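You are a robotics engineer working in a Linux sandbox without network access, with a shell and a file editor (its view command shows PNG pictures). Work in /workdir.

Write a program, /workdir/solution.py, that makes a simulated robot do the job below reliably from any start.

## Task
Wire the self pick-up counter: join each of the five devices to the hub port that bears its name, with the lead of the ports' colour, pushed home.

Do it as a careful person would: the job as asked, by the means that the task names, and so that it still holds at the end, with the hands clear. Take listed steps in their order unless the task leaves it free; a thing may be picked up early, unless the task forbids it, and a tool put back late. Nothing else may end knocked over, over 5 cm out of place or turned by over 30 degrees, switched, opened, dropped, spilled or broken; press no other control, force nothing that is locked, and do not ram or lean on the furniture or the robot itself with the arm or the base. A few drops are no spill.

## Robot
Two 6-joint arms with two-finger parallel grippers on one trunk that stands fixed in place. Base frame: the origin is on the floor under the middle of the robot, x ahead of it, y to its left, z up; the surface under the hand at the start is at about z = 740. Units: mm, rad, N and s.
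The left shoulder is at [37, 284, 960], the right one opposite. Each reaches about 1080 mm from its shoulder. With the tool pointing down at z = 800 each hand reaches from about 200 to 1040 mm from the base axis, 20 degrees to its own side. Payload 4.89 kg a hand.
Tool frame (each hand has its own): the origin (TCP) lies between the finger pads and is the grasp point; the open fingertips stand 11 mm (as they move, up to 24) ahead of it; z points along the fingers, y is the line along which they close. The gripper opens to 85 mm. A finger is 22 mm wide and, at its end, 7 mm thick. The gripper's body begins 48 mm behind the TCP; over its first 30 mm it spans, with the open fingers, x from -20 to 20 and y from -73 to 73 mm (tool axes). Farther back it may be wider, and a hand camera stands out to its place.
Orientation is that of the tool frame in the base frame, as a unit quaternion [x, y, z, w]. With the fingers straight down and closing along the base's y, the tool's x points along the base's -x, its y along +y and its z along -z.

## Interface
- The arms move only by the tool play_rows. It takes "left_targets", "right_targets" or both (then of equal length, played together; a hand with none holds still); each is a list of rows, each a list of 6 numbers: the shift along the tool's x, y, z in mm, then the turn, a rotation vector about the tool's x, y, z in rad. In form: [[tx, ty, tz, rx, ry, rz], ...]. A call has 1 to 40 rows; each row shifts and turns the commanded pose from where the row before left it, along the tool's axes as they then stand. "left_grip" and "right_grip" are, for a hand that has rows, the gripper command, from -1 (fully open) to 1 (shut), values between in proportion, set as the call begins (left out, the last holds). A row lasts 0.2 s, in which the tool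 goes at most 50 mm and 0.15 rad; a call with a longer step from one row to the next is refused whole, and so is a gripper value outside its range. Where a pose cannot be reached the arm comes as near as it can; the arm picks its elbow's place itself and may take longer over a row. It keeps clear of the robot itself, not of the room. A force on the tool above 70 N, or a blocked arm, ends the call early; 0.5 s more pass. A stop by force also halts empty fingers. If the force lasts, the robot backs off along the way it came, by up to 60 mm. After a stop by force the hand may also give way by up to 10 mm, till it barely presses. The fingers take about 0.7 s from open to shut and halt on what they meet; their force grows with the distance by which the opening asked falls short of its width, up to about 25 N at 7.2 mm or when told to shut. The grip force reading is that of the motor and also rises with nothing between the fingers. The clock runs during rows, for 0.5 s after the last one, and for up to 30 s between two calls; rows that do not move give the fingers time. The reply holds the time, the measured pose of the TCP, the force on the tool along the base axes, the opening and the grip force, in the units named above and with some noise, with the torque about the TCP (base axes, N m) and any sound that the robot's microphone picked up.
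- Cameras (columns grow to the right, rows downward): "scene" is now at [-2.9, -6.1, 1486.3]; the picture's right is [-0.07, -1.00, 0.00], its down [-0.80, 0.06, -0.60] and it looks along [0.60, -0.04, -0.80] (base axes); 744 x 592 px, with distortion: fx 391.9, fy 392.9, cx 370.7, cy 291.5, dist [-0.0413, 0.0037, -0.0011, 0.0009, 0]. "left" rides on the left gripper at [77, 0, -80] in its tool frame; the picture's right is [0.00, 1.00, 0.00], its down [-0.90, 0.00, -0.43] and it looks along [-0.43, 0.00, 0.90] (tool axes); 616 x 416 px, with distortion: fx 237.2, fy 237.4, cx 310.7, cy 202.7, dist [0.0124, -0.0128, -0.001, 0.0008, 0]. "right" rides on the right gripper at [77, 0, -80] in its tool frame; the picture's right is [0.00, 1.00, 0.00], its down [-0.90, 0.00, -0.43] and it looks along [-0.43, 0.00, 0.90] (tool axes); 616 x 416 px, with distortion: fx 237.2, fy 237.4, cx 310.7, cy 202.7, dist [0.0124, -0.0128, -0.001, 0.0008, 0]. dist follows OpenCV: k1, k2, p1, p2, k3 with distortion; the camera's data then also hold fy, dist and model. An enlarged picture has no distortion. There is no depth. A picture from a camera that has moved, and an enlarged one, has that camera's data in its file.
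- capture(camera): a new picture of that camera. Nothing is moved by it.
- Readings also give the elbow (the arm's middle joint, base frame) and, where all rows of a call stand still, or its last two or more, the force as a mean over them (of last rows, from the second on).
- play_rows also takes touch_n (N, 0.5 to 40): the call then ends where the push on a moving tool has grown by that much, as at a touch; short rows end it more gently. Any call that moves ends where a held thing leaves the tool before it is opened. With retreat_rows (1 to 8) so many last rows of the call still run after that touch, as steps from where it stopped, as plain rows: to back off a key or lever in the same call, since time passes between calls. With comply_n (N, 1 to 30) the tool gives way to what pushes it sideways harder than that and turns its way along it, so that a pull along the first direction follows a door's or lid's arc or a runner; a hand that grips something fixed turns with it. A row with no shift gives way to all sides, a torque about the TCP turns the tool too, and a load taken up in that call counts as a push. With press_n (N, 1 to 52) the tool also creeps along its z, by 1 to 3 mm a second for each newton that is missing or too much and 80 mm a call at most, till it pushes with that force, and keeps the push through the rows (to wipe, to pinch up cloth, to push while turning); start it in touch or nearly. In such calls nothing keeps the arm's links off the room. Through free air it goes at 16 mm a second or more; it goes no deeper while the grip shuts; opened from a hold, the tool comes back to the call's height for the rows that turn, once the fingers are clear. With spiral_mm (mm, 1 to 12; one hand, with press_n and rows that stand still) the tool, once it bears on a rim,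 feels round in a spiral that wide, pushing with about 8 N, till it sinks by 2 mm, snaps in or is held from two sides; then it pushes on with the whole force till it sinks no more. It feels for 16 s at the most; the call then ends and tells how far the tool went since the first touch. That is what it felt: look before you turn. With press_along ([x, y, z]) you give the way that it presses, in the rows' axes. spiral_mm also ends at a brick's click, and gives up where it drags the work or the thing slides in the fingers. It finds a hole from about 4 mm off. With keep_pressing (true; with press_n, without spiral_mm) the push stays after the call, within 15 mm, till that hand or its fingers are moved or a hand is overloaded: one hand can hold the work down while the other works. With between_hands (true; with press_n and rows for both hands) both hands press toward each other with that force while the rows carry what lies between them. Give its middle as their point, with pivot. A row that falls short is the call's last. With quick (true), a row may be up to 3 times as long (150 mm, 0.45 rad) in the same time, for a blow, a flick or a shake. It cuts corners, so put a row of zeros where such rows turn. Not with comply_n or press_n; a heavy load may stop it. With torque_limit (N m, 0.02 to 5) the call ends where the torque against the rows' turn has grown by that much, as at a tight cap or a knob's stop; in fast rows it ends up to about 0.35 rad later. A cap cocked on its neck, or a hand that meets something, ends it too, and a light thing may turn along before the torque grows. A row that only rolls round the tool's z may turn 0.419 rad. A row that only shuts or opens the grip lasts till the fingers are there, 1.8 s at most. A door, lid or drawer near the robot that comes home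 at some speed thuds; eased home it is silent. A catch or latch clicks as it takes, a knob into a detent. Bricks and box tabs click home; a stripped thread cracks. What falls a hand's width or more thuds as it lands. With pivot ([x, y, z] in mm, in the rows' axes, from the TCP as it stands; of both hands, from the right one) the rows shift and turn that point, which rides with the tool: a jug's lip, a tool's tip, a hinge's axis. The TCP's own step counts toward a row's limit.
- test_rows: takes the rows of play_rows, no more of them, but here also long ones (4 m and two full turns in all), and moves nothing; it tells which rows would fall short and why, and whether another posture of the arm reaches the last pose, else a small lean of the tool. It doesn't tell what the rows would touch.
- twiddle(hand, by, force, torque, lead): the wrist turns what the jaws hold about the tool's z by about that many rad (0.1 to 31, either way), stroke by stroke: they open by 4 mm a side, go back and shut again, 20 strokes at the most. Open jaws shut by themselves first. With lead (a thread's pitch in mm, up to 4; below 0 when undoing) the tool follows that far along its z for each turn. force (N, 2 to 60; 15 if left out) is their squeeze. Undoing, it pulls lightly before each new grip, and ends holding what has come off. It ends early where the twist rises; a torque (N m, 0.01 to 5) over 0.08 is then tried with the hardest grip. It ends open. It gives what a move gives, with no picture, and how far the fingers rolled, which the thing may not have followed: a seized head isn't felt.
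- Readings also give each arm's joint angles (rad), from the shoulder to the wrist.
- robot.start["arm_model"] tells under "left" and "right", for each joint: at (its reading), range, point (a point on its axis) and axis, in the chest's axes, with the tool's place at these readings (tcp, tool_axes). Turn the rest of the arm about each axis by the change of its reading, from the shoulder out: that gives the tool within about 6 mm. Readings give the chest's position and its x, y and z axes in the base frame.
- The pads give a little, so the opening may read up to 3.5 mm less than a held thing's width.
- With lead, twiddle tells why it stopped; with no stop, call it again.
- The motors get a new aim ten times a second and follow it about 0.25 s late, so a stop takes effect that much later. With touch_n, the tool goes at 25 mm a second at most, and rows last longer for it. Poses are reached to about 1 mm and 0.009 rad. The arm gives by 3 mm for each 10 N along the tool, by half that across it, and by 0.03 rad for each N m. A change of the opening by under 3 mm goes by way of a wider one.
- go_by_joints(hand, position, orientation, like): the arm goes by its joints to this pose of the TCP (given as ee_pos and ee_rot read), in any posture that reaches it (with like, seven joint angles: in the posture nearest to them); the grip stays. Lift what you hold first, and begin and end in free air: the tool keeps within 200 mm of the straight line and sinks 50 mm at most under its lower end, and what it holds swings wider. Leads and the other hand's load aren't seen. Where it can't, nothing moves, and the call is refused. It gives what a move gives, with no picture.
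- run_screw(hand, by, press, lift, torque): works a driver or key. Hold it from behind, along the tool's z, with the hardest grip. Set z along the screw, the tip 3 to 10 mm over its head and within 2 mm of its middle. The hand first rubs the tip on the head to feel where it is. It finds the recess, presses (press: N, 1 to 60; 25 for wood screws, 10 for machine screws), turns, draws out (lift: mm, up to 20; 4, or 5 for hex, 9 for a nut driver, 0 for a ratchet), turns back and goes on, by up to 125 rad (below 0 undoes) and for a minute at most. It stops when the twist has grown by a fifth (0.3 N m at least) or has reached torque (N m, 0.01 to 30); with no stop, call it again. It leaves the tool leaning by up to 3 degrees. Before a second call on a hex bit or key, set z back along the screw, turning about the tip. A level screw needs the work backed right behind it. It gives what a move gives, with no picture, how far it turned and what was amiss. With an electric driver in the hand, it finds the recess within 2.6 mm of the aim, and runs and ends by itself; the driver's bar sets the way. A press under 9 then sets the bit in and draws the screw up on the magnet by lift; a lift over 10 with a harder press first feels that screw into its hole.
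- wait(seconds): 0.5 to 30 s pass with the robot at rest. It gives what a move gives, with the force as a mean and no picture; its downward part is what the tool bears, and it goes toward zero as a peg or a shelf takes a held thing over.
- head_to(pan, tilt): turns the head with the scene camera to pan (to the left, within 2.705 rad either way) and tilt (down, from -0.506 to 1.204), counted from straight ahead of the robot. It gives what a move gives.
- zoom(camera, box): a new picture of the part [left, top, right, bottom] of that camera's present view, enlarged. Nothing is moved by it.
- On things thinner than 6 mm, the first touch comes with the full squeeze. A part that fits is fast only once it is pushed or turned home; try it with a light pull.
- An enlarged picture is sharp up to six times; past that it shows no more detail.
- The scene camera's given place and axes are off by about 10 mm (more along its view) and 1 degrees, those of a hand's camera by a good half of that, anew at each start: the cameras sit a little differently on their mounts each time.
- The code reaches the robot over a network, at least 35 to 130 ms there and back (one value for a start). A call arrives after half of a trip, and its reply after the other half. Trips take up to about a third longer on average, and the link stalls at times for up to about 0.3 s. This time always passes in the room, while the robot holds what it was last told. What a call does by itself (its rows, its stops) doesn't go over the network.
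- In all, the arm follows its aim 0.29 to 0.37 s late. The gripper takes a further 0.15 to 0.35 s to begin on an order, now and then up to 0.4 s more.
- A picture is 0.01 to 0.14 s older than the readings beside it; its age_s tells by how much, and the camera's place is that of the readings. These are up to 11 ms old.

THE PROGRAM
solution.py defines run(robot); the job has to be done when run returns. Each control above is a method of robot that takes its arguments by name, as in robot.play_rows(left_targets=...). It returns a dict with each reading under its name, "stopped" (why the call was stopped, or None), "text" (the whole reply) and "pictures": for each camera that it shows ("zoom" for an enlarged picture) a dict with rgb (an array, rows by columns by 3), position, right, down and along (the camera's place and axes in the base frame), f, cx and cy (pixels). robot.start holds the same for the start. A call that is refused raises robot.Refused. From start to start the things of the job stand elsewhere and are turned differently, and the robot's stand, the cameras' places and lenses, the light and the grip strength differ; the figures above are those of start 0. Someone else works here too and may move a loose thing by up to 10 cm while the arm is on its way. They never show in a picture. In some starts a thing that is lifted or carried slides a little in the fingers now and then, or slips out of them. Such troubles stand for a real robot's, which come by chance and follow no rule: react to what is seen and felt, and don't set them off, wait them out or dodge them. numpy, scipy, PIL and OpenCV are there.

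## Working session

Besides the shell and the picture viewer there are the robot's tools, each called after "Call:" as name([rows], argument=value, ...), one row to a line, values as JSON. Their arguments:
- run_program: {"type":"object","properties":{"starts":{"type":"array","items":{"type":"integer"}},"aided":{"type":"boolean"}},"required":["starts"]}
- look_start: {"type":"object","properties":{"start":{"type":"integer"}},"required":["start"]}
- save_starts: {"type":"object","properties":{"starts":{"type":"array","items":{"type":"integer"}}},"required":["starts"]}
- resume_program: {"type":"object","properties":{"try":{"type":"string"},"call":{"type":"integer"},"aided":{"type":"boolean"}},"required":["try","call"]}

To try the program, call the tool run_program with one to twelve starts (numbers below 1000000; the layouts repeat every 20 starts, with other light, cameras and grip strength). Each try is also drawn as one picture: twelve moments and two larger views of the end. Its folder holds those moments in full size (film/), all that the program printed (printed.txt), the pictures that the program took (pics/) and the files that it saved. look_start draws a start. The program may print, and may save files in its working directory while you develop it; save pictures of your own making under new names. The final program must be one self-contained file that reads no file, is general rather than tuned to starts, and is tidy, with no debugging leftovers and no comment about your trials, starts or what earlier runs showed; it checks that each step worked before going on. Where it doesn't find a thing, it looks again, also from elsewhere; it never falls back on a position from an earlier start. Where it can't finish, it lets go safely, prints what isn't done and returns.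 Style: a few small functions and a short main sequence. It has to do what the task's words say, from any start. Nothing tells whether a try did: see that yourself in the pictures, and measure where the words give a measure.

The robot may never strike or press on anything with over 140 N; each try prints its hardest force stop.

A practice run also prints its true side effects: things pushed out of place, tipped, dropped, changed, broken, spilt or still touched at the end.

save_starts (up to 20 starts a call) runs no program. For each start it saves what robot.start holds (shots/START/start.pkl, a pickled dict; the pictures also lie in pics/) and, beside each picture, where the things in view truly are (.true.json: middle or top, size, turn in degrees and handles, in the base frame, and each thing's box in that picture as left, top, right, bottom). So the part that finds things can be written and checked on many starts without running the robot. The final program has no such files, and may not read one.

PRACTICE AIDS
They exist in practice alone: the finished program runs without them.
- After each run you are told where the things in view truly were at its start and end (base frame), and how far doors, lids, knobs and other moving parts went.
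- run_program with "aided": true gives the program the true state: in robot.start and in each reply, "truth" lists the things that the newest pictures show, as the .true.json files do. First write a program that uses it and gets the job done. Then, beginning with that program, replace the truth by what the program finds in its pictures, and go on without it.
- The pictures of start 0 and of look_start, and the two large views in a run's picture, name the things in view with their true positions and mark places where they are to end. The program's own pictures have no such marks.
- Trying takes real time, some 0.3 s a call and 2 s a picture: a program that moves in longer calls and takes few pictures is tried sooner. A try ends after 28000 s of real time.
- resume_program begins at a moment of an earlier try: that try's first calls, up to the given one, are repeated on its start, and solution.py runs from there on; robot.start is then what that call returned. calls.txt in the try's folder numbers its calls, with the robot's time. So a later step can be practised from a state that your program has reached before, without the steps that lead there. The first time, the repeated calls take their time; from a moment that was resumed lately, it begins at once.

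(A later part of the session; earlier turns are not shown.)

```bash
cd /workdir && cat src/e_plug.py src/f_hand.py
```

```text
# ---------------------------------------------------------------- loose plugs

class Plug:
    """A plug's pose: its block's middle, then yaw, pitch and roll. Its x axis points to the tip."""

    def __init__(self, colour, pose, doubt=0., cover=0.):
        self.colour, self.shape, self.pose = colour, PLUGS[colour], np.array(pose, float)
        self.place, self.yaw = self.pose[:3], self.pose[3]
        self.axes = Rotation.from_euler('ZYX', self.pose[3:]).as_matrix()
        self.doubt, self.cover = doubt, cover


@lru_cache(maxsize=None)
def plug_parts(colour):
    """The corners of the convex parts that show a lead's colour: block, boot, cable stub, and a white one's tip."""
    width, height, tip = PLUGS[colour]
    signs = np.array(list(product((-1, 1), repeat=3)))
    ring = np.array([[0, np.cos(angle), np.sin(angle)] for angle in np.arange(8) * np.pi / 4])
    block = np.concatenate([signs * (np.array([BLOCK, width, height]) / 2 - ROUNDING * (1 - way / np.linalg.norm(way)))
                            for way in (signs[1:] + 1) / 2])
    boot = np.r_[3.8 * ring - [BLOCK / 2 - 2, 0, 0], 2.9 * ring - [BLOCK / 2 + BOOT, 0, 0]]
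    stub = np.r_[2.2 * ring - [BLOCK / 2 + BOOT - 2, 0, 0], 2.2 * ring - [BLOCK / 2 + BOOT + 5, 0, 0]]
    blade = signs * [tip / 2 + 1, 4, 1.5] + [BLOCK / 2 + tip / 2 - 1, 0, 0]
    return [block, boot, stub] + [blade] * (colour == 'white')


def outside(corners, pixels):
    """How far pixels lie outside the convex hull of corners; below zero within it."""
    hull = corners[cv2.convexHull(corners.astype(np.float32), returnPoints=False)[:, 0]]
    normals = (np.roll(hull, -1, axis=0) - hull)[:, ::-1] * [1, -1]
    normals /= np.linalg.norm(normals, axis=1, keepdims=True) + 1e-9
    return (pixels @ normals.T - (hull * normals).sum(axis=1)).max(axis=-1)


@lru_cache(maxsize=None)
def plug_templates(colour, step):
    """For each of YAWS, weights for the inside of a plug seen from above, its block alone, and the ring around it."""
    masks = []
    for yaw in YAWS:
        grid = plane_grid(np.zeros(3), heading(0), heading(np.pi / 2), 63, 63, step).reshape(-1, 3) @ turn(UP, yaw)
        distances = [outside(part[:, :2], grid[:, :2]) for part in plug_parts(colour)]
        nearest = np.min(distances, axis=0)
        masks.append([nearest < -.5, distances[0] < -1, (nearest > 2) & (nearest < 7) & (grid[:, 0] > -26)])
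    return (masks / np.sum(masks, axis=2, keepdims=True)).astype(np.float32).transpose(1, 2, 0)


def seated_plug(rack, index):
    return Plug(PORTS[index][0], np.r_[rack.point(BLOCK / 2, PORTS[index][1], PORT_RISE), rack.yaw, 0, 0])


def spot_plugs(picture, rack, middle, size, colours, seated):
    """Roughly finds the loose plugs in a square around middle, the surest first."""
    step, reach = 1.5, 21
    points = plane_grid(np.r_[middle[:2], rack.table_z + 7], heading(0), heading(np.pi / 2), size, size, step)
    out, along = rack.locate(points)
    shown = picture.shows(points) & (out > 0)
    near = shown & (out < 70)
    for plug in (seated_plug(rack, index) for index in seated):
        corners = picture.project(plug.place + np.concatenate(plug_parts(plug.colour)) @ plug.axes.T)
        shown[near] &= outside(corners, picture.project(points[near])) > 2
    allowed = shown & (out > 14) & (out < MAT[0]) & (along > MAT[1]) & (along < MAT[2])
    maps = lead_maps(picture.sample(points), table_colour(picture, middle, .6 * size))
    plugs = []
    for colour in colours:
        own, other = (match * shown for match in own_and_other(maps, colour))
        cells = allowed & (cv2.blur(own, (9, 9)) > .25) & (cv2.blur(np.maximum(own, other), (7, 7)) > .6)
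        own, other = (sliding_window_view(np.pad(match, reach), (2 * reach + 1,) * 2)[cells]
                      .reshape(-1, (2 * reach + 1) ** 2) for match in (own, np.minimum(other, 1 - own)))
        inner, block, ring = plug_templates(colour, step)
        scores, covers, places = (2 * own + other) @ inner - 1.5 * own @ ring - 1, other @ block, points[cells]
        while scores.size and scores.max() > .3:
            cell, yaw = np.unravel_index(scores.argmax(), scores.shape)
            plugs.append(Plug(colour, np.r_[places[cell], YAWS[yaw], 0, 0], 1 - scores.max(), covers[cell, yaw]))
            scores[np.linalg.norm(places - places[cell], axis=1) < 22] = 0
    return sorted(plugs, key=lambda plug: plug.doubt)


def fit_plug(pictures, rack, rough):
    """Fits a plug's outline to pictures from two places; its doubt is the share of the outline that stays empty."""
    colour, (width, height, _) = rough.colour, rough.shape

    def patches(step):
        for picture in pictures:
            points = plane_grid(rough.place, heading(rough.yaw), heading(rough.yaw + np.pi / 2), 64, 40, step)
            scale = picture.f / np.linalg.norm(rough.place - picture.place)
            rgb = picture.sample(points, cv2.GaussianBlur(picture.rgb, (0, 0), .4 * step * scale))
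            own, other = own_and_other(lead_maps(rgb, table_colour(picture, rough.place, 120)), colour)
            yield picture, picture.project(points), own, 1 - cv2.dilate(other, np.ones((3, 3))), scale

    def misfits(pose, views, softness):
        plug, rows = Plug(colour, pose), []
        parts = [plug.place + part @ plug.axes.T for part in plug_parts(colour)]
        if colour == 'white':  # its lower sides take on the table's tint
            parts[0][:, 2] = np.maximum(parts[0][:, 2], parts[0][:, 2].max() - WHITE_TOP)
        for picture, pixels, own, weight, scale in views:
            distance = np.min([outside(picture.project(part), pixels) for part in parts], axis=0)
            rows.append(((expit(-distance / scale / softness) - own) * weight).ravel())
        return np.concatenate(rows + [[(pose[2] - rack.table_z - height / 2) / 6, 3 * pose[4], np.sin(pose[5])]])

    def refine(pose, views, softness):
        return least_squares(misfits, pose, args=(views, softness), x_scale=[1, 1, 1, .05, .05, .1],
                             ftol=1e-3, max_nfev=25)

    coarse = list(patches(1.2))
    fits = [refine(rough.pose + [0, 0, 0, flip, 0, roll], coarse, .45) for flip in (0, np.pi) for roll in (.1, 1.4)]
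    fit = refine(min(fits, key=lambda fit: fit.cost).x, list(patches(.5)), .25)
    return Plug(colour, fit.x, np.sum(np.maximum(fit.fun[:-3], 0) ** 2) * .5 ** 2 / (len(pictures) * BLOCK * width))


def lag(picture, plug, front, span, table_behind):
    """How far a plug lies behind its pose, within span, by its outline from its boot to front; and how much of its
    block another lead hides. Deep shadows count neither way."""
    step, ahead, side = .4, plug.axes[:, 0], heading(plug.yaw + np.pi / 2)
    middle, width, length = plug.place + (front - 28) / 2 * ahead, plug.shape.width + 2, front + 28
    pixels = picture.project(plane_grid(middle, side, -ahead, width, length, step))
    distances = [outside(picture.project(plug.place + part @ plug.axes.T), pixels) for part in plug_parts(plug.colour)]
    rgb = picture.sample(plane_grid(middle - np.mean(span) * ahead, side, -ahead, width + 8, length + np.ptp(span), step))
    table = table_colour(picture, plug.place - table_behind * ahead, 2 * table_behind)
    own, other = own_and_other(lead_maps(rgb, table), plug.colour)
    unsure = np.maximum(other, np.clip(3.5 - 5 * rgb.max(axis=-1) / table.max(), 0, 1))
    misfit = cv2.matchTemplate(np.maximum(own, unsure / 2), np.float32(np.min(distances, axis=0) < 0), cv2.TM_SQDIFF)
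    best = np.unravel_index(misfit.argmin(), misfit.shape)
    block = np.float32(distances[0] < distances[0].min() / 3)
    return span[0] + step * best[0], cv2.matchTemplate(other, block / block.sum(), cv2.TM_CCORR)[best]


def spot_crossings(picture, rack, middle):
    """Pairs (upper, lower) of leads that cross: the upper one fills a gap between two pieces of the lower one."""
    points = plane_grid(middle + 4 * UP, rack.left, rack.inward, 480, 270, 1.)
    maps = lead_maps(picture.sample(points), table_colour(picture, middle))
    lines = [cv2.line(np.zeros((41, 41), np.uint8), (0, 20 - rise), (40, 20 + rise), 1) for rise in range(-20, 21, 2)]

    def bridged(mask):
        return np.any([cv2.morphologyEx(np.uint8(mask), cv2.MORPH_CLOSE, line) for line in lines], axis=0)

    pairs = set()
    for lower, match in maps.items():
        mask = cv2.morphologyEx(np.uint8(match > .5), cv2.MORPH_OPEN, np.ones((2, 2)))
        _, labels, boxes, _ = cv2.connectedComponentsWithStats(mask)
        pieces = [labels == label for label in np.flatnonzero((boxes[:, 2] > 32) & (boxes[:, 4] > 150))[1:]]
        if len(pieces) > 1:
            gaps = bridged(np.any(pieces, axis=0)) & ~np.any([bridged(piece) for piece in pieces], axis=0)
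            pairs |= {(upper, lower) for upper in maps if upper != lower and (maps[upper][gaps] > .5).sum() > 18}
    return pairs


# ---------------------------------------------------------------- planning

def gripper_outline(opening):
    """Points on the gripper in the tool frame, from its half sizes at heights over the fingertips."""
    finger = opening / 2
    heights = [0, 6, 7, 38, 45, 60, 95, 130]
    widths = [finger + 7, finger + 7, finger + 14, finger + 14, 40 + finger / 2, 52, 67, 67]
    depths = [11, 11, 11, 11, 14, 20, 20, 20]
    return np.array([[x * np.interp(t, heights, depths), y * np.interp(t, heights, widths), FINGER_REACH - t]
                     for t in np.r_[heights, np.arange(3, 130, 4)] for x in (-1, 0, 1) for y in np.linspace(-1, 1, 9)])


def is_clear(rack, seated, place, axes, opening):
    """Whether the gripper can come down to a pose without touching the devices, their plugs or the things beside."""
    points = place + gripper_outline(opening) @ axes.T
    (out, along), rise = rack.locate(points), points[:, 2] - rack.table_z
    hits = (out < 2) & (along > RACK_SPAN[0]) & (along < RACK_SPAN[1]) & (rise < RACK_HEIGHT)
    hits |= (along < MAT[1]) & (rise < RACK_HEIGHT)
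    for index in seated:
        hits |= (out < BLOCK + BOOT + 3) & (np.abs(along - PORTS[index][1]) < 11) & (rise < PORT_RISE + 9)
    return not hits.any()


def pose_on_table(rack, point, axes, opening, least=1.8):
    """The pose with the fingertips at point, drawn back along the fingers as far as the table demands."""
    place = point - FINGER_REACH * axes[:, 2]
    lowest = (place + gripper_outline(opening) @ axes.T)[:, 2].min()
    return place - max(0, rack.table_z + least - lowest) / -axes[2, 2] * axes[:, 2], axes


def plan_grasp(rack, seated, plug, tilt):
    """A grasp with the camera behind the plug, if need be leaning a little sideways off an obstacle."""
    opening = plug.shape.width + 10
    for lean, back in product((0, .09, -.09, .17, -.17), (3, 7)):
        axes = pointing_down(plug.yaw, tilt - plug.pose[4]) @ turn([1, 0, 0], lean)
        tips = plug.place - back * plug.axes[:, 0] + (plug.shape.height / 2 - 2) * axes[:, 2]
        pose = pose_on_table(rack, tips, axes, opening, 1 if lean else 1.8)
        if is_clear(rack, seated, *pose, opening):
            return pose
    return None


def plan_rake(rack, seated, plug, tries):
    """The poses by which the shut fingers reach behind a plug and draw it towards the middle of the table."""
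    way = 1 if rack.locate(plug.place)[0] < 130 else -1
    yaw = rack.yaw + np.copysign(np.pi / 2, np.sin(plug.yaw - rack.yaw))
    axes = turn(rack.left, -.6 * way) @ pointing_down(yaw)
    backs = np.roll([30, 45, 15, 0] if way > 0 else [8, 30, 0], -tries)
    for stroke, back, gap in product((85, 55), backs, (26, 20, 14)):
        out, along = rack.locate(plug.place - back * heading(plug.yaw))
        place, _ = pose_on_table(rack, rack.point(max(out - way * gap, 7), along, 0), axes, 0)
        end = place - way * stroke * rack.inward
        if all(is_clear(rack, seated, point, axes, 0) for point in np.linspace(place, end, 9)):
            return [(point, axes) for point in (place + 110 * UP, place, end, end + 110 * UP)]
    return None


def plan_landing(rack, seated, plug, grasp, picture, tries):
    """How far along the plug the fingers come down to miss what lies across it, how far they stay up so as not
    to catch a cable beside it, and how far they then draw it back so that its tip lifts nothing."""
    place, axes = grasp
    width, _, tip = plug.shape
    along = heading(plug.yaw)
    points = plane_grid(plug.place + 3 * UP - 3 * along, along, heading(plug.yaw + np.pi / 2), 120, width + 32, 1.)
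    maps = lead_maps(picture.sample(points), table_colour(picture, plug.place, 120))
    maps['white'][16:-16, 76:int(80 + tip)] = 0  # the plug's own metal tip
    anything, sides = np.max(list(maps.values()), axis=0), np.r_[:14, -14:0]
    thick = cv2.morphologyEx(anything, cv2.MORPH_OPEN, np.ones((8, 8)))[sides].mean(axis=0)
    beside = anything[sides[5:-5]].mean(axis=0)
    across = np.any([(match[19:-19].mean(axis=0) > .35) & (np.convolve(match[sides[5:-5]].mean(axis=0), np.ones(15), 'same') > 1)
                     for colour, match in maps.items() if colour != plug.colour], axis=0)
    across[:49] &= maps[plug.colour][14:-14, :49].sum(axis=0) < 2.5
    clutter = np.convolve(across + beside + 5 * thick, np.ones(27), 'same')
    shifts = [shift for shift in range(-44, 45, 2)
              if is_clear(rack, seated, place + shift * along, axes, width + 10)]
    second = any(PORTS[index][0] == plug.colour for index in seated)

    def cost(shift):
        trapped = 3 * across[47:60 + shift].sum() * (shift > 0) + 6 * second * across[27:min(71 + shift, 60)].sum()
        return clutter[60 + shift] + trapped + abs(shift) / 12 + tries * np.sin(shift / 9 + 2 * tries)

    landing = min(shifts, key=cost)
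    covered = np.flatnonzero(across[:int(80 + tip)] & (np.arange(80 + tip) >= min(47, 60 + landing)))
    withdrawal = min(85 + tip - covered[0], 4 - min(shifts)) if covered.size else 0
    tips = (place + FINGER_REACH * axes[:, 2])[2] - rack.table_z
    crowded = landing or beside[47:74].max() > .08
    return landing, max(0, 5.3 - tips) if crowded else 0, withdrawal


def plan_lay(rack, colour, start, hang, lane=170):
    """The poses that take a lead's first plug from start to its device. The lead is drawn out from under the others
    and, with hang, lifted and laid down afresh. The plug turns low over the table, so that the cable doesn't twist."""
    way, along = outward(colour), PORTS[device_port(colour)][1]
    far = DRAW_LEFT if way > 0 else DRAW_RIGHT
    stops = [(lane, far, height, 1) for height in ((150, 230, 150) if colour == 'green' else (150,))]
    if hang:
        stops = [(lane, rack.locate(start)[1], 150, 0), *stops]
        stops += [(lane, far - way * back, height, 1)
                  for back, height in ((340, 535), (340, 480), (225, 375), (85, 205), (0, 140))]
    stops += [(100, .9 * far + .1 * along, 130, .3), (60, .55 * far + .45 * along, 100, 0), (50, along, 80, 0)]
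    return [(rack.point(*place), pointing_down(rack.yaw + way * turned * np.pi / 2)) for *place, turned in stops]


def plan_fold(rack, plug, index):
    """The poses that take a lead's second plug to its port. The arc is the higher, the more slack it makes,
    so that the cable folds instead of pushing."""
    other_end = rack.port(mate(index))
    slack = np.linalg.norm(plug.place - other_end) - np.linalg.norm(rack.port(index) - other_end)
    height = np.clip(85 + .55 * slack, 125, 220)
    along = (rack.locate(plug.place)[1] + PORTS[index][1]) / 2
    half_turned = pointing_down(rack.yaw + np.angle(np.exp(1j * (plug.yaw - rack.yaw))) / 2)
    return [(rack.point(100, along, height), half_turned),
            (rack.point(50, PORTS[index][1], .45 * height + 60), pointing_down(rack.yaw))]


# ---------------------------------------------------------------- handling a plug

def inspect(arm, rack, seated, rough):
    """Looks at a plug from its side and from above; returns its pose and the picture from above, or None."""
    axes = pointing_down(rough.yaw)
    over = rough.place + axes @ [-70, 0, -143]
    beside = 100 * np.copysign(1, axes[:, 1] @ (rack.point(150, 0, 0) - rough.place)) * axes[:, 1]
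    pictures = []
    for place in (over + beside, over):
        arm.move((place, axes), rest=2, opening=85)
        pictures.append(arm.look_at(rough.place))
    found = spot_plugs(pictures[1], rack, rough.place, 130, [rough.colour], seated)
    plug = found and fit_plug(pictures, rack, found[0])
    log_fit(arm, rack, rough, found, plug)
    return (plug, pictures[1]) if plug and plug.doubt < .16 else (None, None)


def rise(arm, rack):
    """Goes straight up until the fingers are clear of the devices."""
    arm.move(np.r_[arm.aim[:2], max(arm.aim[2], rack.table_z + 125)], step=20)


def rake(arm, rack, stops):
    """Sets the shut fingers on the table, a little farther on if they meet a cable, and draws them along."""
    over, (start, _), (end, _), _ = stops
    if arm.move(over, opening=0) and arm.move(start + 25 * UP, step=20):
        if not arm.move(start, step=5, touch_n=5):
            start = start + .14 * (end - start)
            arm.move(arm.aim + 6 * UP, start + 12 * UP, step=6)
            arm.move(start, step=5, touch_n=5)
        log('  rake', (arm.place - start).round(1), arm.read('force'))
        arm.move(arm.aim + end - start + UP, step=5, touch_n=15)
        log('  raked', (arm.place - start).round(1), arm.read('force'))
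    rise(arm, rack)


def pick(arm, plug, grasp, landing, shallow, withdrawal):
    """Takes a plug, first pushing aside what lies across it. Returns its place and direction in the tool frame,
    or None if the fingers hold anything other than just the plug."""
    place, axes = grasp[0] + shallow * UP, grasp[1]
    width, height, _ = plug.shape
    along = heading(plug.yaw)
    start = place + landing * along
    arm.move((start + 95 * UP, axes), opening=width + 10)
    arm.move((start + 22 * UP, axes), step=20)
    if np.linalg.norm(arm.place - start - 22 * UP) > 8:
        return None
    arm.move(start, step=5, touch_n=10)
    log('  down', landing, round(shallow, 1), 'W%d' % withdrawal if withdrawal else '', (arm.place - start).round(1), arm.read('force').round())
    if arm.place[2] > start[2] + 4:
        return None
    if landing:
        arm.move(place - 5 * np.sign(landing) * along, place, step=4, touch_n=12)
        log('  ploughed', (arm.place - place).round(1), arm.read('force'))
    arm.grip(0)
    hold = (plug.place - arm.place) @ arm.axes * [1, 0, 1], plug.axes[:, 0] @ arm.axes
    first = arm.read('opening')
    arm.move(arm.aim + 3 * UP, arm.aim + 3 * UP - withdrawal * along, arm.aim + 14 * UP - withdrawal * along, step=6)
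    log('  grip', first, arm.read('opening'))
    if height - 1.5 < arm.read('opening') < width + .95:
        if lies_on_side(arm, plug):
            return hold
        held = Plug(plug.colour, np.r_[arm.place + arm.axes @ hold[0], plug.pose[3:5], 0])
        slid, hidden = lag(arm.look_at(held.place - 20 * along), held, 22, (-22, 16), 45)
        log_slid(arm, held, slid, hidden)
        if abs(slid) < 8 and hidden < .2:
            return hold[0] - slid * hold[1] * (slid < -3), hold[1]
    arm.move(arm.aim - 12 * UP, step=7)
    return None


def lies_on_side(arm, plug):
    width, height, _ = plug.shape
    return width > height and arm.read('opening') < (width + height) / 2


def put_down(arm, rack, point, axes):
    """Lowers the held plug onto the table."""
    place, axes = pose_on_table(rack, point + 5 * UP, axes, arm.read('opening') + 10, 3)
    arm.move(arm.aim + 30 * UP, (place + 70 * UP, axes), step=25)
    arm.move(place + 15 * UP, step=20)
    arm.move(place, step=5, touch_n=4)


def lay_flat(arm, rack, tries):
    """Rolls a plug that is held by its top and bottom, and puts it down pointing at the rack."""
    for roll, shift in product((1.05 * (-1) ** tries, -1.05 * (-1) ** tries), (0, 90, -90)):
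        point = rack.point(125, np.clip(rack.locate(arm.place)[1] + shift, -250, 250), 0)
        axes = pointing_down(rack.yaw) @ turn([1, 0, 0], roll)
        above = point + 130 * UP, pointing_down(rack.yaw)
        if arm.reaches(arm.aim + 50 * UP, above, (point + 90 * UP, axes), point + 30 * UP):
            arm.move(arm.aim + 50 * UP, above, step=20)
            return put_down(arm, rack, point, axes)
    return put_down(arm, rack, arm.place * [1, 1, 0] + rack.table_z * UP, arm.aim_axes)


def push_home(arm, rack, home):
    """Pushes the held plug along its port to the tool's place home and on, then eases off."""
    if arm.move(home + 10 * rack.inward, step=1.2, touch_n=22):
        snapped = arm.heard('snap')
        log('  pressed', (arm.place - home).round(1), arm.read('force'), heard(arm.reply))
        arm.move(arm.aim + min(0, arm.read('force') @ rack.inward + 3) / 3.3 * rack.inward, step=2)
        return snapped
    return arm.heard('snap')


def plug_in(arm, rack, plug, hold, index):
    """Brings the held plug down in front of its port and pushes it in, feeling for the hole if need be."""
    offset, direction = hold
    axes = pointing_down(rack.yaw, np.arctan2(direction[2], -direction[0]))
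    home = seated_plug(rack, index).place - axes @ offset
    before = home - (plug.shape.tip + 5) * rack.inward
    if not (arm.move((before - 12 * rack.inward, axes), step=14) and arm.move(before, step=4, rest=1)):
        return False
    log_held(arm, rack, index, home)
    snapped = push_home(arm, rack, home)
    log('  push', (arm.place - home).round(1), arm.read('force'), 'SNAP' if snapped else '')
    if not snapped and arm.read('opening') > 5:
        arm.move(arm.aim - 2 * rack.inward, step=2)
        arm.move(rest=3, press_n=24, press_along=(rack.inward @ axes).tolist(), spiral_mm=6)
        snapped = arm.heard('snap')
        log('  spiral', (arm.place - home).round(1), arm.read('force'), heard(arm.reply))
    if not snapped:
        arm.move(arm.aim - 30 * rack.inward, step=4)
    return snapped


def take_seated(arm, rack, index):
    """Grips a plug in its port; returns its place and direction in the tool frame, or None."""
    plug = seated_plug(rack, index)
    width, height, _ = plug.shape
    place = plug.place - 3 * rack.inward + (FINGER_REACH + 2 - height / 2) * UP
    arm.move((place + 95 * UP, pointing_down(rack.yaw)), opening=width + 10)
    arm.move(place + 22 * UP, step=20)
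    if arm.move(place, step=5, touch_n=6):
        arm.grip(0)
        arm.move(rest=2)
        log('  took', arm.read('opening'))
        if abs(arm.read('opening') - width) < 1.2:
            return (plug.place - arm.place) @ arm.axes * [1, 0, 1], rack.inward @ arm.axes
    return None


def let_go(arm, rack, plug):
    arm.grip(max(arm.read('opening') + 4, plug.shape.width + 9))
    rise(arm, rack)
```

```bash
cd /workdir && cat src/g_main.py src/z_dev.py src/x_fault.py; cat l.sh; cat mo.py
```

```text
# ---------------------------------------------------------------- the job

def shows_plugged(picture, rack, index):
    colour, along = PORTS[index]
    width, height, _ = PLUGS[colour]
    points = plane_grid(rack.point(18, along, PORT_RISE + height / 2), rack.left, rack.inward, width - 6, 12, 1.)
    if not picture.shows(points).all():
        return False
    maps = lead_maps(picture.sample(points), table_colour(picture, rack.point(130, along, 0)))
    log('      seated', index, maps[colour].mean().round(2)) if maps[colour].mean() < .85 else None
    return maps[colour].mean() > .5


def overlook(arms, rack, out, shift):
    """A picture of each half of the table, with the point under the hand that took it; the left one first."""
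    views = {}
    for arm in sorted(arms, key=lambda arm: arm.side * arm.place[1]):
        middle = rack.point(out, arm.side * 205 - 20 + shift, 0)
        arm.travel(middle + 310 * UP, rack.yaw)
        views[arm.name] = arm.look((118, 0, 503, 260)), middle
    return [views[name] for name in HANDS]


def survey(arms, rack, seated, shift):
    """Returns the ports that still hold their plugs, the loose plugs, and the leads that lie under another."""
    views = overlook(arms, rack, 145, shift)
    seated = {index for index in seated if any(shows_plugged(picture, rack, index) for picture, _ in views)}
    colours = {colour for index, (colour, _) in enumerate(PORTS) if index not in seated}
    plugs = []
    for plug in sorted((plug for picture, middle in views
                        for plug in spot_plugs(picture, rack, middle, 600, colours, seated)), key=lambda p: p.doubt):
        if all(other.colour != plug.colour or np.linalg.norm(other.place - plug.place) > 22 for other in plugs):
            plugs.append(plug)
    crossings = {pair for picture, middle in views for pair in spot_crossings(picture, rack, middle)}
    return seated, plugs, {lower for upper, lower in crossings if upper in colours and upper not in LEFT_LEADS}


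def standing_out(arms, rack):
    """The ports whose plugs are not home."""
    views = overlook(arms, rack, -45, 0)
    gaps = [lag(views[along < -20][0], seated_plug(rack, index), 0, (-4, 12), 90)[0] for index, (_, along) in enumerate(PORTS)]
    log('GAPS', np.round(gaps, 1))
    return [index for index in range(len(PORTS)) if gaps[index] > 1.9]


def choose_plug(rack, plugs, covered, tries):
    """Yellow, then red, then the leads to the right from the rack outward, but an upper one before a lower one and
    one at the table's edge before its neighbour. A lead's outer plug goes first, unless it is hard to take."""
    def cost(plug):
        lane = np.mean([rack.locate(other.place)[0] for other in plugs if other.colour == plug.colour])
        order = 2 + min(lane, 220 - lane / 10) / 100 + 2 * (plug.colour in covered)
        order = LEFT_LEADS.index(plug.colour) if plug.colour in LEFT_LEADS else order
        ahead = outward(plug.colour) * rack.locate(plug.place)[1]
        return order + .25 * (ahead < 0) - .0006 * max(ahead, 0) + .3 * plug.cover + .1 * tries(plug) + 30 * max(0, plug.doubt - .4)
    return min((plug for plug in plugs if tries(plug) < MOST_TRIES), key=cost, default=None)


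def arm_for(arms, side, ways):
    """An arm, if it can be the one on that side, that reaches all stops of one of the ways, and that way's number.
    The other arm is parked."""
    for arm, other in (arms, arms[::-1])[::1 if side > 0 else -1]:
        park(other)
        for number, stops in enumerate(ways):
            if stops and arm.reaches(*stops):
                return arm, number
    return None, None


def plan_wiring(arms, rack, seated, plug, arm=None):
    """An arm, its tilt, a port and the way there for a plug, or None if it can't be taken where it lies."""
    index, way = device_port(plug.colour), outward(plug.colour)
    if index in seated or mate(index) in seated:
        index = mate(index) if index in seated else index
        stops, way = plan_fold(rack, plug, index), plug.place[1] + rack.port(index)[1]
    else:
        stops = plan_lay(rack, plug.colour, plug.place, hang=way * heading(plug.yaw) @ rack.left < -.3)
    grasps = [plan_grasp(rack, seated, plug, tilt) for tilt in TILTS]
    ways = [grasp and [(grasp[0] + 95 * UP, grasp[1]), grasp[0] - 8 * rack.inward, grasp[0] + 55 * UP, *stops,
                       rack.point(17, PORTS[index][1], 55)] for grasp in grasps]
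    if arm:
        number = next((number for number, way in enumerate(ways) if way and arm.reaches(*way)), None)
        return number is not None and (arm, TILTS[number], index, stops)
    arm, number = arm_for(arms, way, ways) if any(ways) else (None, None)
    return arm and (arm, TILTS[number], index, stops)


def deliver(arm, rack, plug, hold, index, stops):
    """Carries the held plug through stops and plugs it in; failing that, puts it down on the table."""
    home = arm.move(*stops, step=20) and plug_in(arm, rack, plug, hold, index)
    if not home and arm.read('opening') > 5:
        put_down(arm, rack, rack.point(105, np.clip(rack.locate(arm.place)[1], -380, 300), 0), pointing_down(rack.yaw))
    return {index} if home else set()


def wire(arms, rack, seated, rough, tries):
    """Tries to put one loose plug into its port, or else to bring it within reach; returns the ports now filled."""
    plan = plan_wiring(arms, rack, seated, rough)
    log('PLUG', rough.colour, np.round(rack.locate(rough.place)), 'tries', tries, plan and (plan[0].name, plan[1], plan[2], 'D' * (len(plan[3]) > 7)))
    arm, tilt, index, stops = plan or (None,) * 4
    plug, picture = inspect(arm, rack, seated, rough) if plan else (rough, None)
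    if plan and plug:
        plan = plan_wiring(arms, rack, seated, plug, arm)
        _, tilt, index, stops = plan or (None,) * 4
    grasp = plan and plug and plan_grasp(rack, seated, plug, tilt)
    if not grasp:
        stops = plug and plan_rake(rack, seated, plug, tries)
        arm = stops and arm_for(arms, arm.side if arm else plug.place[1], [stops])[0]
        if arm:
            rake(arm, rack, stops)
        return seated
    hold = pick(arm, plug, grasp, *plan_landing(rack, seated, plug, grasp, picture, tries))
    if hold and lies_on_side(arm, plug):
        lay_flat(arm, rack, tries)
    elif hold:
        seated = seated | deliver(arm, rack, plug, hold, index, [arm.aim + 40 * UP, *stops])
    let_go(arm, rack, plug)
    return seated


def lay_afresh(arms, rack, seated, index, lane):
    """Brings back the free end of a lead: pulls its other plug, lays the lead down anew and plugs that in again."""
    plug = seated_plug(rack, index)
    stops = plan_lay(rack, plug.colour, plug.place, True, lane)
    arm, _ = arm_for(arms, outward(plug.colour), [[(plug.place + 20 * UP, pointing_down(rack.yaw)), *stops]])
    log('PLUG', 'hang', index, arm and arm.name)
    hold = arm and take_seated(arm, rack, index)
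    if hold and arm.move(arm.aim - 30 * rack.inward, step=3):
        seated = seated | deliver(arm, rack, plug, hold, device_port(plug.colour), stops)
    if arm:
        let_go(arm, rack, plug)
    return seated


def press_again(arms, rack, index):
    """Pushes a plug that stands in its port home."""
    plug = seated_plug(rack, index)
    arm, _ = arm_for(arms, plug.place[1], [[(plug.place + 20 * UP, pointing_down(rack.yaw))]])
    log('PLUG', 'press', index, arm and arm.name)
    if arm and take_seated(arm, rack, index):
        push_home(arm, rack, arm.aim)
    if arm:
        let_go(arm, rack, plug)


def wire_all(arms, rack, seated):
    """Takes one plug after another, looking over the table each time; returns the ports that hold their plugs."""
    tried, hung, stalled = [], [], 0

    def tries(plug):
        return sum(other.colour == plug.colour and np.linalg.norm(other.place - plug.place) < 70 for other in tried)

    for _ in range(MOST_ROUNDS):
        seated, plugs, covered = survey(arms, rack, seated, (0, 45, -45)[stalled % 3])
        log_survey(rack, seated, plugs, covered)
        single = next((index for index in seated if mate(index) not in seated and hung.count(index) < MOST_HANGS), None)
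        wanted = [plug for plug in plugs if single is None or plug.colour == PORTS[single][0]]
        plug = choose_plug(rack, wanted, covered, tries)
        if single is not None and stalled > (2 if plug else 0):
            seated = lay_afresh(arms, rack, seated, single, (170, 150, 185, 160)[hung.count(single)])
            hung, tried, stalled = hung + [single], [], 0
        elif plug:
            before, seated = seated, wire(arms, rack, seated, plug, tries(plug))
            tried, stalled = (tried + [plug], stalled + 1) if seated == before else ([], 0)
        elif len(seated) == len(PORTS) or stalled > 2:
            break
        else:
            stalled += 1
    return seated


def run(robot):
    robot = Spy(robot)
    arms = [Arm(robot, name) for name in HANDS]
    rack = find_rack(robot, arms)
    if rack is None:
        print('Not done: the ports were not found, and no lead is plugged in.')
        return
    keep_calibration(rack, arms)
    seated, loose = set(range(10) if RESUMED else ()), []
    for presses in range(MOST_PRESSES + 1):
        seated = wire_all(arms, rack, seated)
        loose = [index for index in standing_out(arms, rack) if index in seated]
        if not loose or presses == MOST_PRESSES:
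            break
        for index in loose:
            press_again(arms, rack, index)
    for arm in arms:
        park(arm)
    missing = [f'{colour} (port {index + 1} from the left)' for index, (colour, _) in enumerate(PORTS)
               if index in loose or index not in seated]
    print('Not plugged home: ' + ', '.join(missing) if missing else 'All five leads are plugged in.')



import pickle as _pickle
_LOG = []
def log(*args):
    line = ' '.join(str(a) for a in args)
    with open('log.txt', 'a') as f: f.write('[%d] %s\n' % (len(_LOG), line))
def heard(reply):
    return [l for l in reply['text'].split('\n') if l.startswith('heard')]
class Spy:
    def __init__(self, robot):
        self._r = robot; self.start = robot.start; self.Refused = robot.Refused; self.last = robot.start
        if RESUMED: self.start = {**robot.wait(seconds=.5), 'pictures': {h: robot.capture(camera=h)['pictures'][h] for h in HANDS}}
        np.set_printoptions(suppress=True, linewidth=200)
    def __getattr__(self, name):
        fn = getattr(self._r, name)
        def call(**kw):
            r = fn(**kw); self.last = r
            _LOG.append(name)
            with open('calls.pkl', 'ab') as f: _pickle.dump((name, kw, {k: v for k, v in r.items()}), f)
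            if heard(r) and heard(r) != ['heard: snap']: log('      ', name, heard(r))
            if r.get('stopped') and 'as was asked' not in r['stopped']: log('       STOP', r['stopped'])
            if name == 'play_rows' and 'out of reach' in r['text']: log('       SHORT', r['text'][r['text'].index('out of reach') + 45:].split('\n')[0])
            return r
        return call
def _truth(reply):
    out = []
    for t in reply.get('truth', []):
        if t['name'].endswith(' plug'):
            c = t['name'].split()[0]; yaw = np.radians(t['yaw'] + 90)
            out.append((c, np.array(t['centre']) + heading(yaw) * (10 - PLUGS[c].tip) / 2, yaw, t))
    return out
def log_fit(arm, rack, rough, found, plug):
    if not plug: return log('  fit: nothing seen')
    text = '  fit %s z%.1f ypr %s doubt %.2f/%.3f' % (np.round(rack.locate(plug.place), 1), plug.place[2] - rack.table_z, np.degrees(plug.pose[3:]).round(), found[0].doubt, plug.doubt)
    T = [t for t in _truth(arm.robot.last) if t[0] == plug.colour and np.linalg.norm(t[1] - plug.place) < 30]
    if T: text += ' | err %s yaw %d tilt %d %s' % (((plug.place - T[0][1]) @ turn(UP, plug.yaw)).round(1), np.degrees((plug.yaw - T[0][2] + np.pi) % (2 * np.pi) - np.pi), T[0][3]['tilt'], T[0][3]['foot_top_z'])
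    log(text)
def log_held(arm, rack, index, home):
    log('  before', (arm.place - home).round(1), arm.read('opening'))
    if DEBUG_PICS: arm.look((234, 205, 388, 309))
DEBUG_PICS = False
RESUMED = False
def log_survey(rack, seated, plugs, crossings=()):
    log('SURVEY', sorted(seated), 'under:' + ''.join(c[0] for c in crossings), ' '.join('%s(%d,%d,%d d%.2f%s)' % (p.colour[0], *rack.locate(p.place), np.degrees(p.yaw), p.doubt, ' c%.2f' % p.cover if p.cover > .03 else '') for p in plugs))
def keep_calibration(rack, arms):
    _pickle.dump((rack.pose, [a.mount for a in arms]), open('calib.pkl', 'wb'))

def log_slid(arm, held, slid, hidden):
    T = [t for t in _truth(arm.robot.last) if t[0] == held.colour and np.linalg.norm(t[1] - held.place) < 45]
    log('  slid %.1f' % slid, 'true %s' % ((held.place - T[0][1]) @ turn(UP, held.yaw)).round(1) if T else '', 'HIDDEN %.2f' % hidden if hidden > .1 else '')
    _pickle.dump((len(_LOG), held.colour, held.pose), open('held.pkl', 'ab'))

_deliver, _rng, _FAULTS = deliver, np.random.default_rng(), []
def deliver(arm, rack, plug, hold, index, stops):
    if len(_FAULTS) < 2 and _rng.random() < (.5 if index in (0, 1) else .2):
        rows = arm.rows_through(stops, 20, .12)[0]; k = int(_rng.integers(5, min(len(rows), 40)))
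        arm.reply = arm.robot.play_rows(**{arm.name + '_targets': rows[:k]}); arm.aim, arm.aim_axes = arm.place, arm.axes
        arm.grip(30); _FAULTS.append(1)
        log('  FAULT', np.round(rack.locate(arm.place)), round(arm.place[2] - 740))
        return set()
    return _deliver(arm, rack, plug, hold, index, stops)
python lg.py "$@" | sed 's/ | err [^|]*//; s/ | fit [^|:]*|/ |/; s/ | ploughed [^|]*/ /; s/\(down [-0-9]* [0-9.]* \(W[0-9]* \)\?\)\[[^|]*/\1/; s/ true \[[^]]*\]//; s/good [0-9 ]*\[[^]]*\]//; s/ | SHORT n: row[^|]*short by/ SHORT/g' | cut -c1-220 | grep -v '^$' | paste -sd' ' | sed 's/== /\n/g; s/  */ /g'
from t13 import *
# mo.py cols step run k k ... : mosaics of the surveys at/after those calls (-1 last, a all)
ims=[]
for a in sys.argv[3:]:
    if 'start' in a: run=a; rack,S=surveys(run); continue
    sel=S if a=='a' else [S[-1]] if a=='-1' else [s for s in S if int(a.split(':')[0])<=s[0]+2<=int(a.split(':')[1])] if ':' in a else [next(s for s in S if s[0]+2>=int(a))]
    for i,p in sel:
        im=mosaic(rack,p,float(sys.argv[2])); cv2.putText(im,f'{run} {i+2}',(4,im.shape[0]-6),0,.5,(0,255,255),1); ims.append(im)
mont('tmp/a.png',ims,int(sys.argv[1]),1.0)
```

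```bash
cd /workdir && python mo.py 3 1.6 028_start33 0:330; sh l.sh 028_start33 | fold -w 4000 | head -c 9000; ls runs | tail -8
```

```text
028_start33 [31] yellow [131. 191.] t0 ('left', 0.0, 1, '') | down 0 0 | grip 15.3 15.3 | slid 0.4 | FAULT [160. 487.] 134 [52] yellow [148. 83.] t0 ('left', 0.0, 1, 'D') | down -22 3.3 | grip 16.0 15.7 | slid -4.0 HIDDEN 0.14 | play_rows ['heard: thud'] | push [1.9 -0.3 -1.] SNAP [79] yellow [202. 212.] t0 ('left', 0.0, 3, '') | down -44 0.1 | grip 7.0 7.0 [99] yellow [196. 182.] t1 ('left', 0.0, 3, '') | down 2 2.2 | grip 13.3 13.3 [123] yellow [118. 156.] t0 ('left', 0.0, 3, '') | down 0 0 | grip 12.8 12.8 [146] hang 1 left | took 15.1 | play_rows ['heard: pop'] | push [0.5 -0.4 -0.] SNAP [166] yellow [145. 136.] t0 ('left', 0.0, 3, '') | down 4 2.1 | grip 12.8 12.8 [190] yellow [124. 146.] t1 ('left', 0.0, 3, '') | down 16 1.4 | grip 12.7 12.7 [214] yellow [120. 120.] t2 ('left', 0.0, 3, '') | down 2 2.5 | grip 12.8 12.8 [238] hang 1 left | took 14.9 | play_rows ['heard: pop'] | push [-9.5 -0.7 1.3] | spiral [1.8 -0.4 2.9] SNAP [260] yellow [150. 131.] t0 ('left', 0.0, 3, '') | down -22 0.4 | grip 13.2 13.2 [284] yellow [124. 132.] t1 ('left', 0.0, 3, '') | down 16 2.3 | grip 13.2 13.2 [308] yellow [120. 108.] t2 ('left', 0.0, 3, '') | down 2 2.3 | grip 12.9 12.9 [332] hang 1 left | took 14.9 | play_rows ['heard: pop'] | push [0.3 -0.3 0.2] SNAP [352] yellow [189. 140.] t0 ('left', 0.0, 3, '') | down 0 0 | grip 12.8 12.8 [375] yellow [121. 152.] t1 ('left', 0.0, 3, '') | down 16 0.4 | grip 12.6 12.6 [399] yellow [123. 125.] t2 ('left', 0.0, 3, '') | down 2 2.1 | grip 12.6 12.6 [423] hang 1 left | took 15.2 | play_rows ['heard: pop'] | push [0.2 -0.4 0.6] SNAP [443] yellow [153. 140.] t0 ('left', 0.0, 3, '') | down -6 0 | grip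 13.3 13.3 [467] yellow [124. 134.] t1 ('left', 0.0, 3, '') | down 16 2.0 | grip 13.2 13.2 [491] yellow [118. 111.] t2 ('left', 0.0, 3, '') | down 2 1.7 | grip 13.3 12.7 [515] yellow [129. 107.] t3 ('left', 0.0, 3, '') | down 0 0 | grip 13.2 13.2 [538] yellow [115. 80.] t3 ('left', 0.0, 3, '') | down -8 0 W7 | grip 13.2 13.2 [562] yellow [124. 60.] t3 ('left', 0.0, 3, '') | down -10 1.5 W6 | grip 13.1 13.1 [586] yellow [124. 39.] t3 ('left', 0.0, 3, '') | down -10 0.5 | grip 13.1 13.1 [610] yellow [118. 18.] t3 ('left', 0.0, 3, '') | down -4 0 | grip 13.3 13.3 [634] yellow [117. -9.] t3 ('left', 0.0, 3, '') | down -6 0 W7 | grip 12.6 12.6 [658] yellow [116. -24.] t3 ('left', 0.0, 3, '') | down -4 0 W8 | grip 13.1 13.1 [682] yellow [115. -45.] t3 ('left', 0.0, 3, '') | down -8 0 | grip 12.6 12.6 [706] yellow [115. -72.] t3 ('left', 0.0, 3, '') | down -10 0 | grip 13.4 13.4 [730] yellow [115. -89.] t3 ('left', 0.0, 3, '') | down -10 0 | grip 12.8 12.8 [754] yellow [116. -111.] t3 ('right', 0.0, 3, '') | down -10 0 | grip 12.8 12.8 [778] yellow [118. -132.] t3 ('right', 0.0, 3, '') | down -10 0 | grip 12.9 12.9 [802] yellow [115. -155.] t3 ('right', 0.0, 3, '') | down -10 0 | grip 12.8 12.8 [826] yellow [110. -168.] t3 ('right', 0.0, 3, '') | down -10 0 | grip 13.3 12.9 [850] yellow [118. -197.] t3 ('right', 0.0, 3, '') | down -10 0 | grip 19.2 19.2 [870] yellow [118. -198.] t4 ('right', 0.0, 3, '') | down 26 0.3 | grip 19.3 19.3 [890] yellow [118. -200.] t5 ('right', 0.0, 3, '') | down 8 0.2 | grip 19.6 19.6 [910] red [85. 273.] t0 ('left', 0.0, 0, '') | down 0 0 | grip 11.8 11.8 | slid 0.4 | FAULT [142. 567.] 142 [931] red [88. 152.] t0 ('left', 0.0, 0, 'D') | down -44 2.2 W40 [947] red [88. 150.] t1 ('left', 0.0, 0, 'D') | down -44 3.3 W40 [963] red [86. 152.] t2 ('left',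 0.0, 0, 'D') | down -44 2.3 W40 [979] red [87. 152.] t3 ('left', 0.0, 0, 'D') | down -44 3.4 W39 [995] red [87. 152.] t4 ('left', 0.0, 0, 'D') | down -44 3.4 W39 [1011] red [86. 152.] t5 ('left', 0.0, 0, 'D') | down -44 2.7 W39 [1025]pR [1038]g [1061]g [1084] yellow [148. -192.] t0 ('right', 0.0, 3, '') | down 0 0 | grip 13.5 13.5 [1107] yellow [125. -173.] t1 ('right', 0.0, 3, '') | down 14 0.1 W7 | grip 13.0 13.0 [1131] yellow [115. -189.] t2 ('right', 0.0, 3, '') | down 0 0 | grip 12.6 12.6 [1154] yellow [122. -167.] t3 ('right', 0
.0, 3, '') | down -10 0.6 W8 | grip 12.8 12.8 [1178] yellow [114. -188.] t4 ('right', 0.0, 3, '') | down -28 0 | grip 13.2 13.2 [1202] yellow [128. -168.] t5 ('right', 0.0, 3, '') | down 8 0.0 | grip 13.2 13.2 [1226] red [87. 153.] t0 ('left', 0.0, 0, 'D') | down -42 3.2 W36 | STOP stopped in row 4 (left hand): the held thing left the tool | grip 0.2 0.2 [1246]rPD [1272]r [1295] yellow [115. -191.] t0 ('right', 0.0, 3, '') | down 0 0 | grip 12.9 12.9 [1318] yellow [127. -171.] t1 ('right', 0.0, 3, '') | down 0 0 | grip 13.0 13.0 [1341] yellow [115. -194.] t2 ('right', 0.0, 3, '') | down 2 0 | grip 13.2 13.2 SURVEY [0, 1, 2, 6, 9] under: p(122,-291,-100 d0.03) y(114,-193,-29 d0.05) w(214,-280,-80 d0.06) w(138,153,20 d0.10) p(63,162,90 d0.44 c0.13) GAPS [0.4 0.4 0. -4. -4. -4. -0.4 -4. -4. 0.] GAPS [0.4 0.4 0. -4. -4. -4. -0.4 -4. -4. 0.]
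027_start52
027_start58
028_start22
028_start25
028_start28
028_start31
028_start33
028_start34
```

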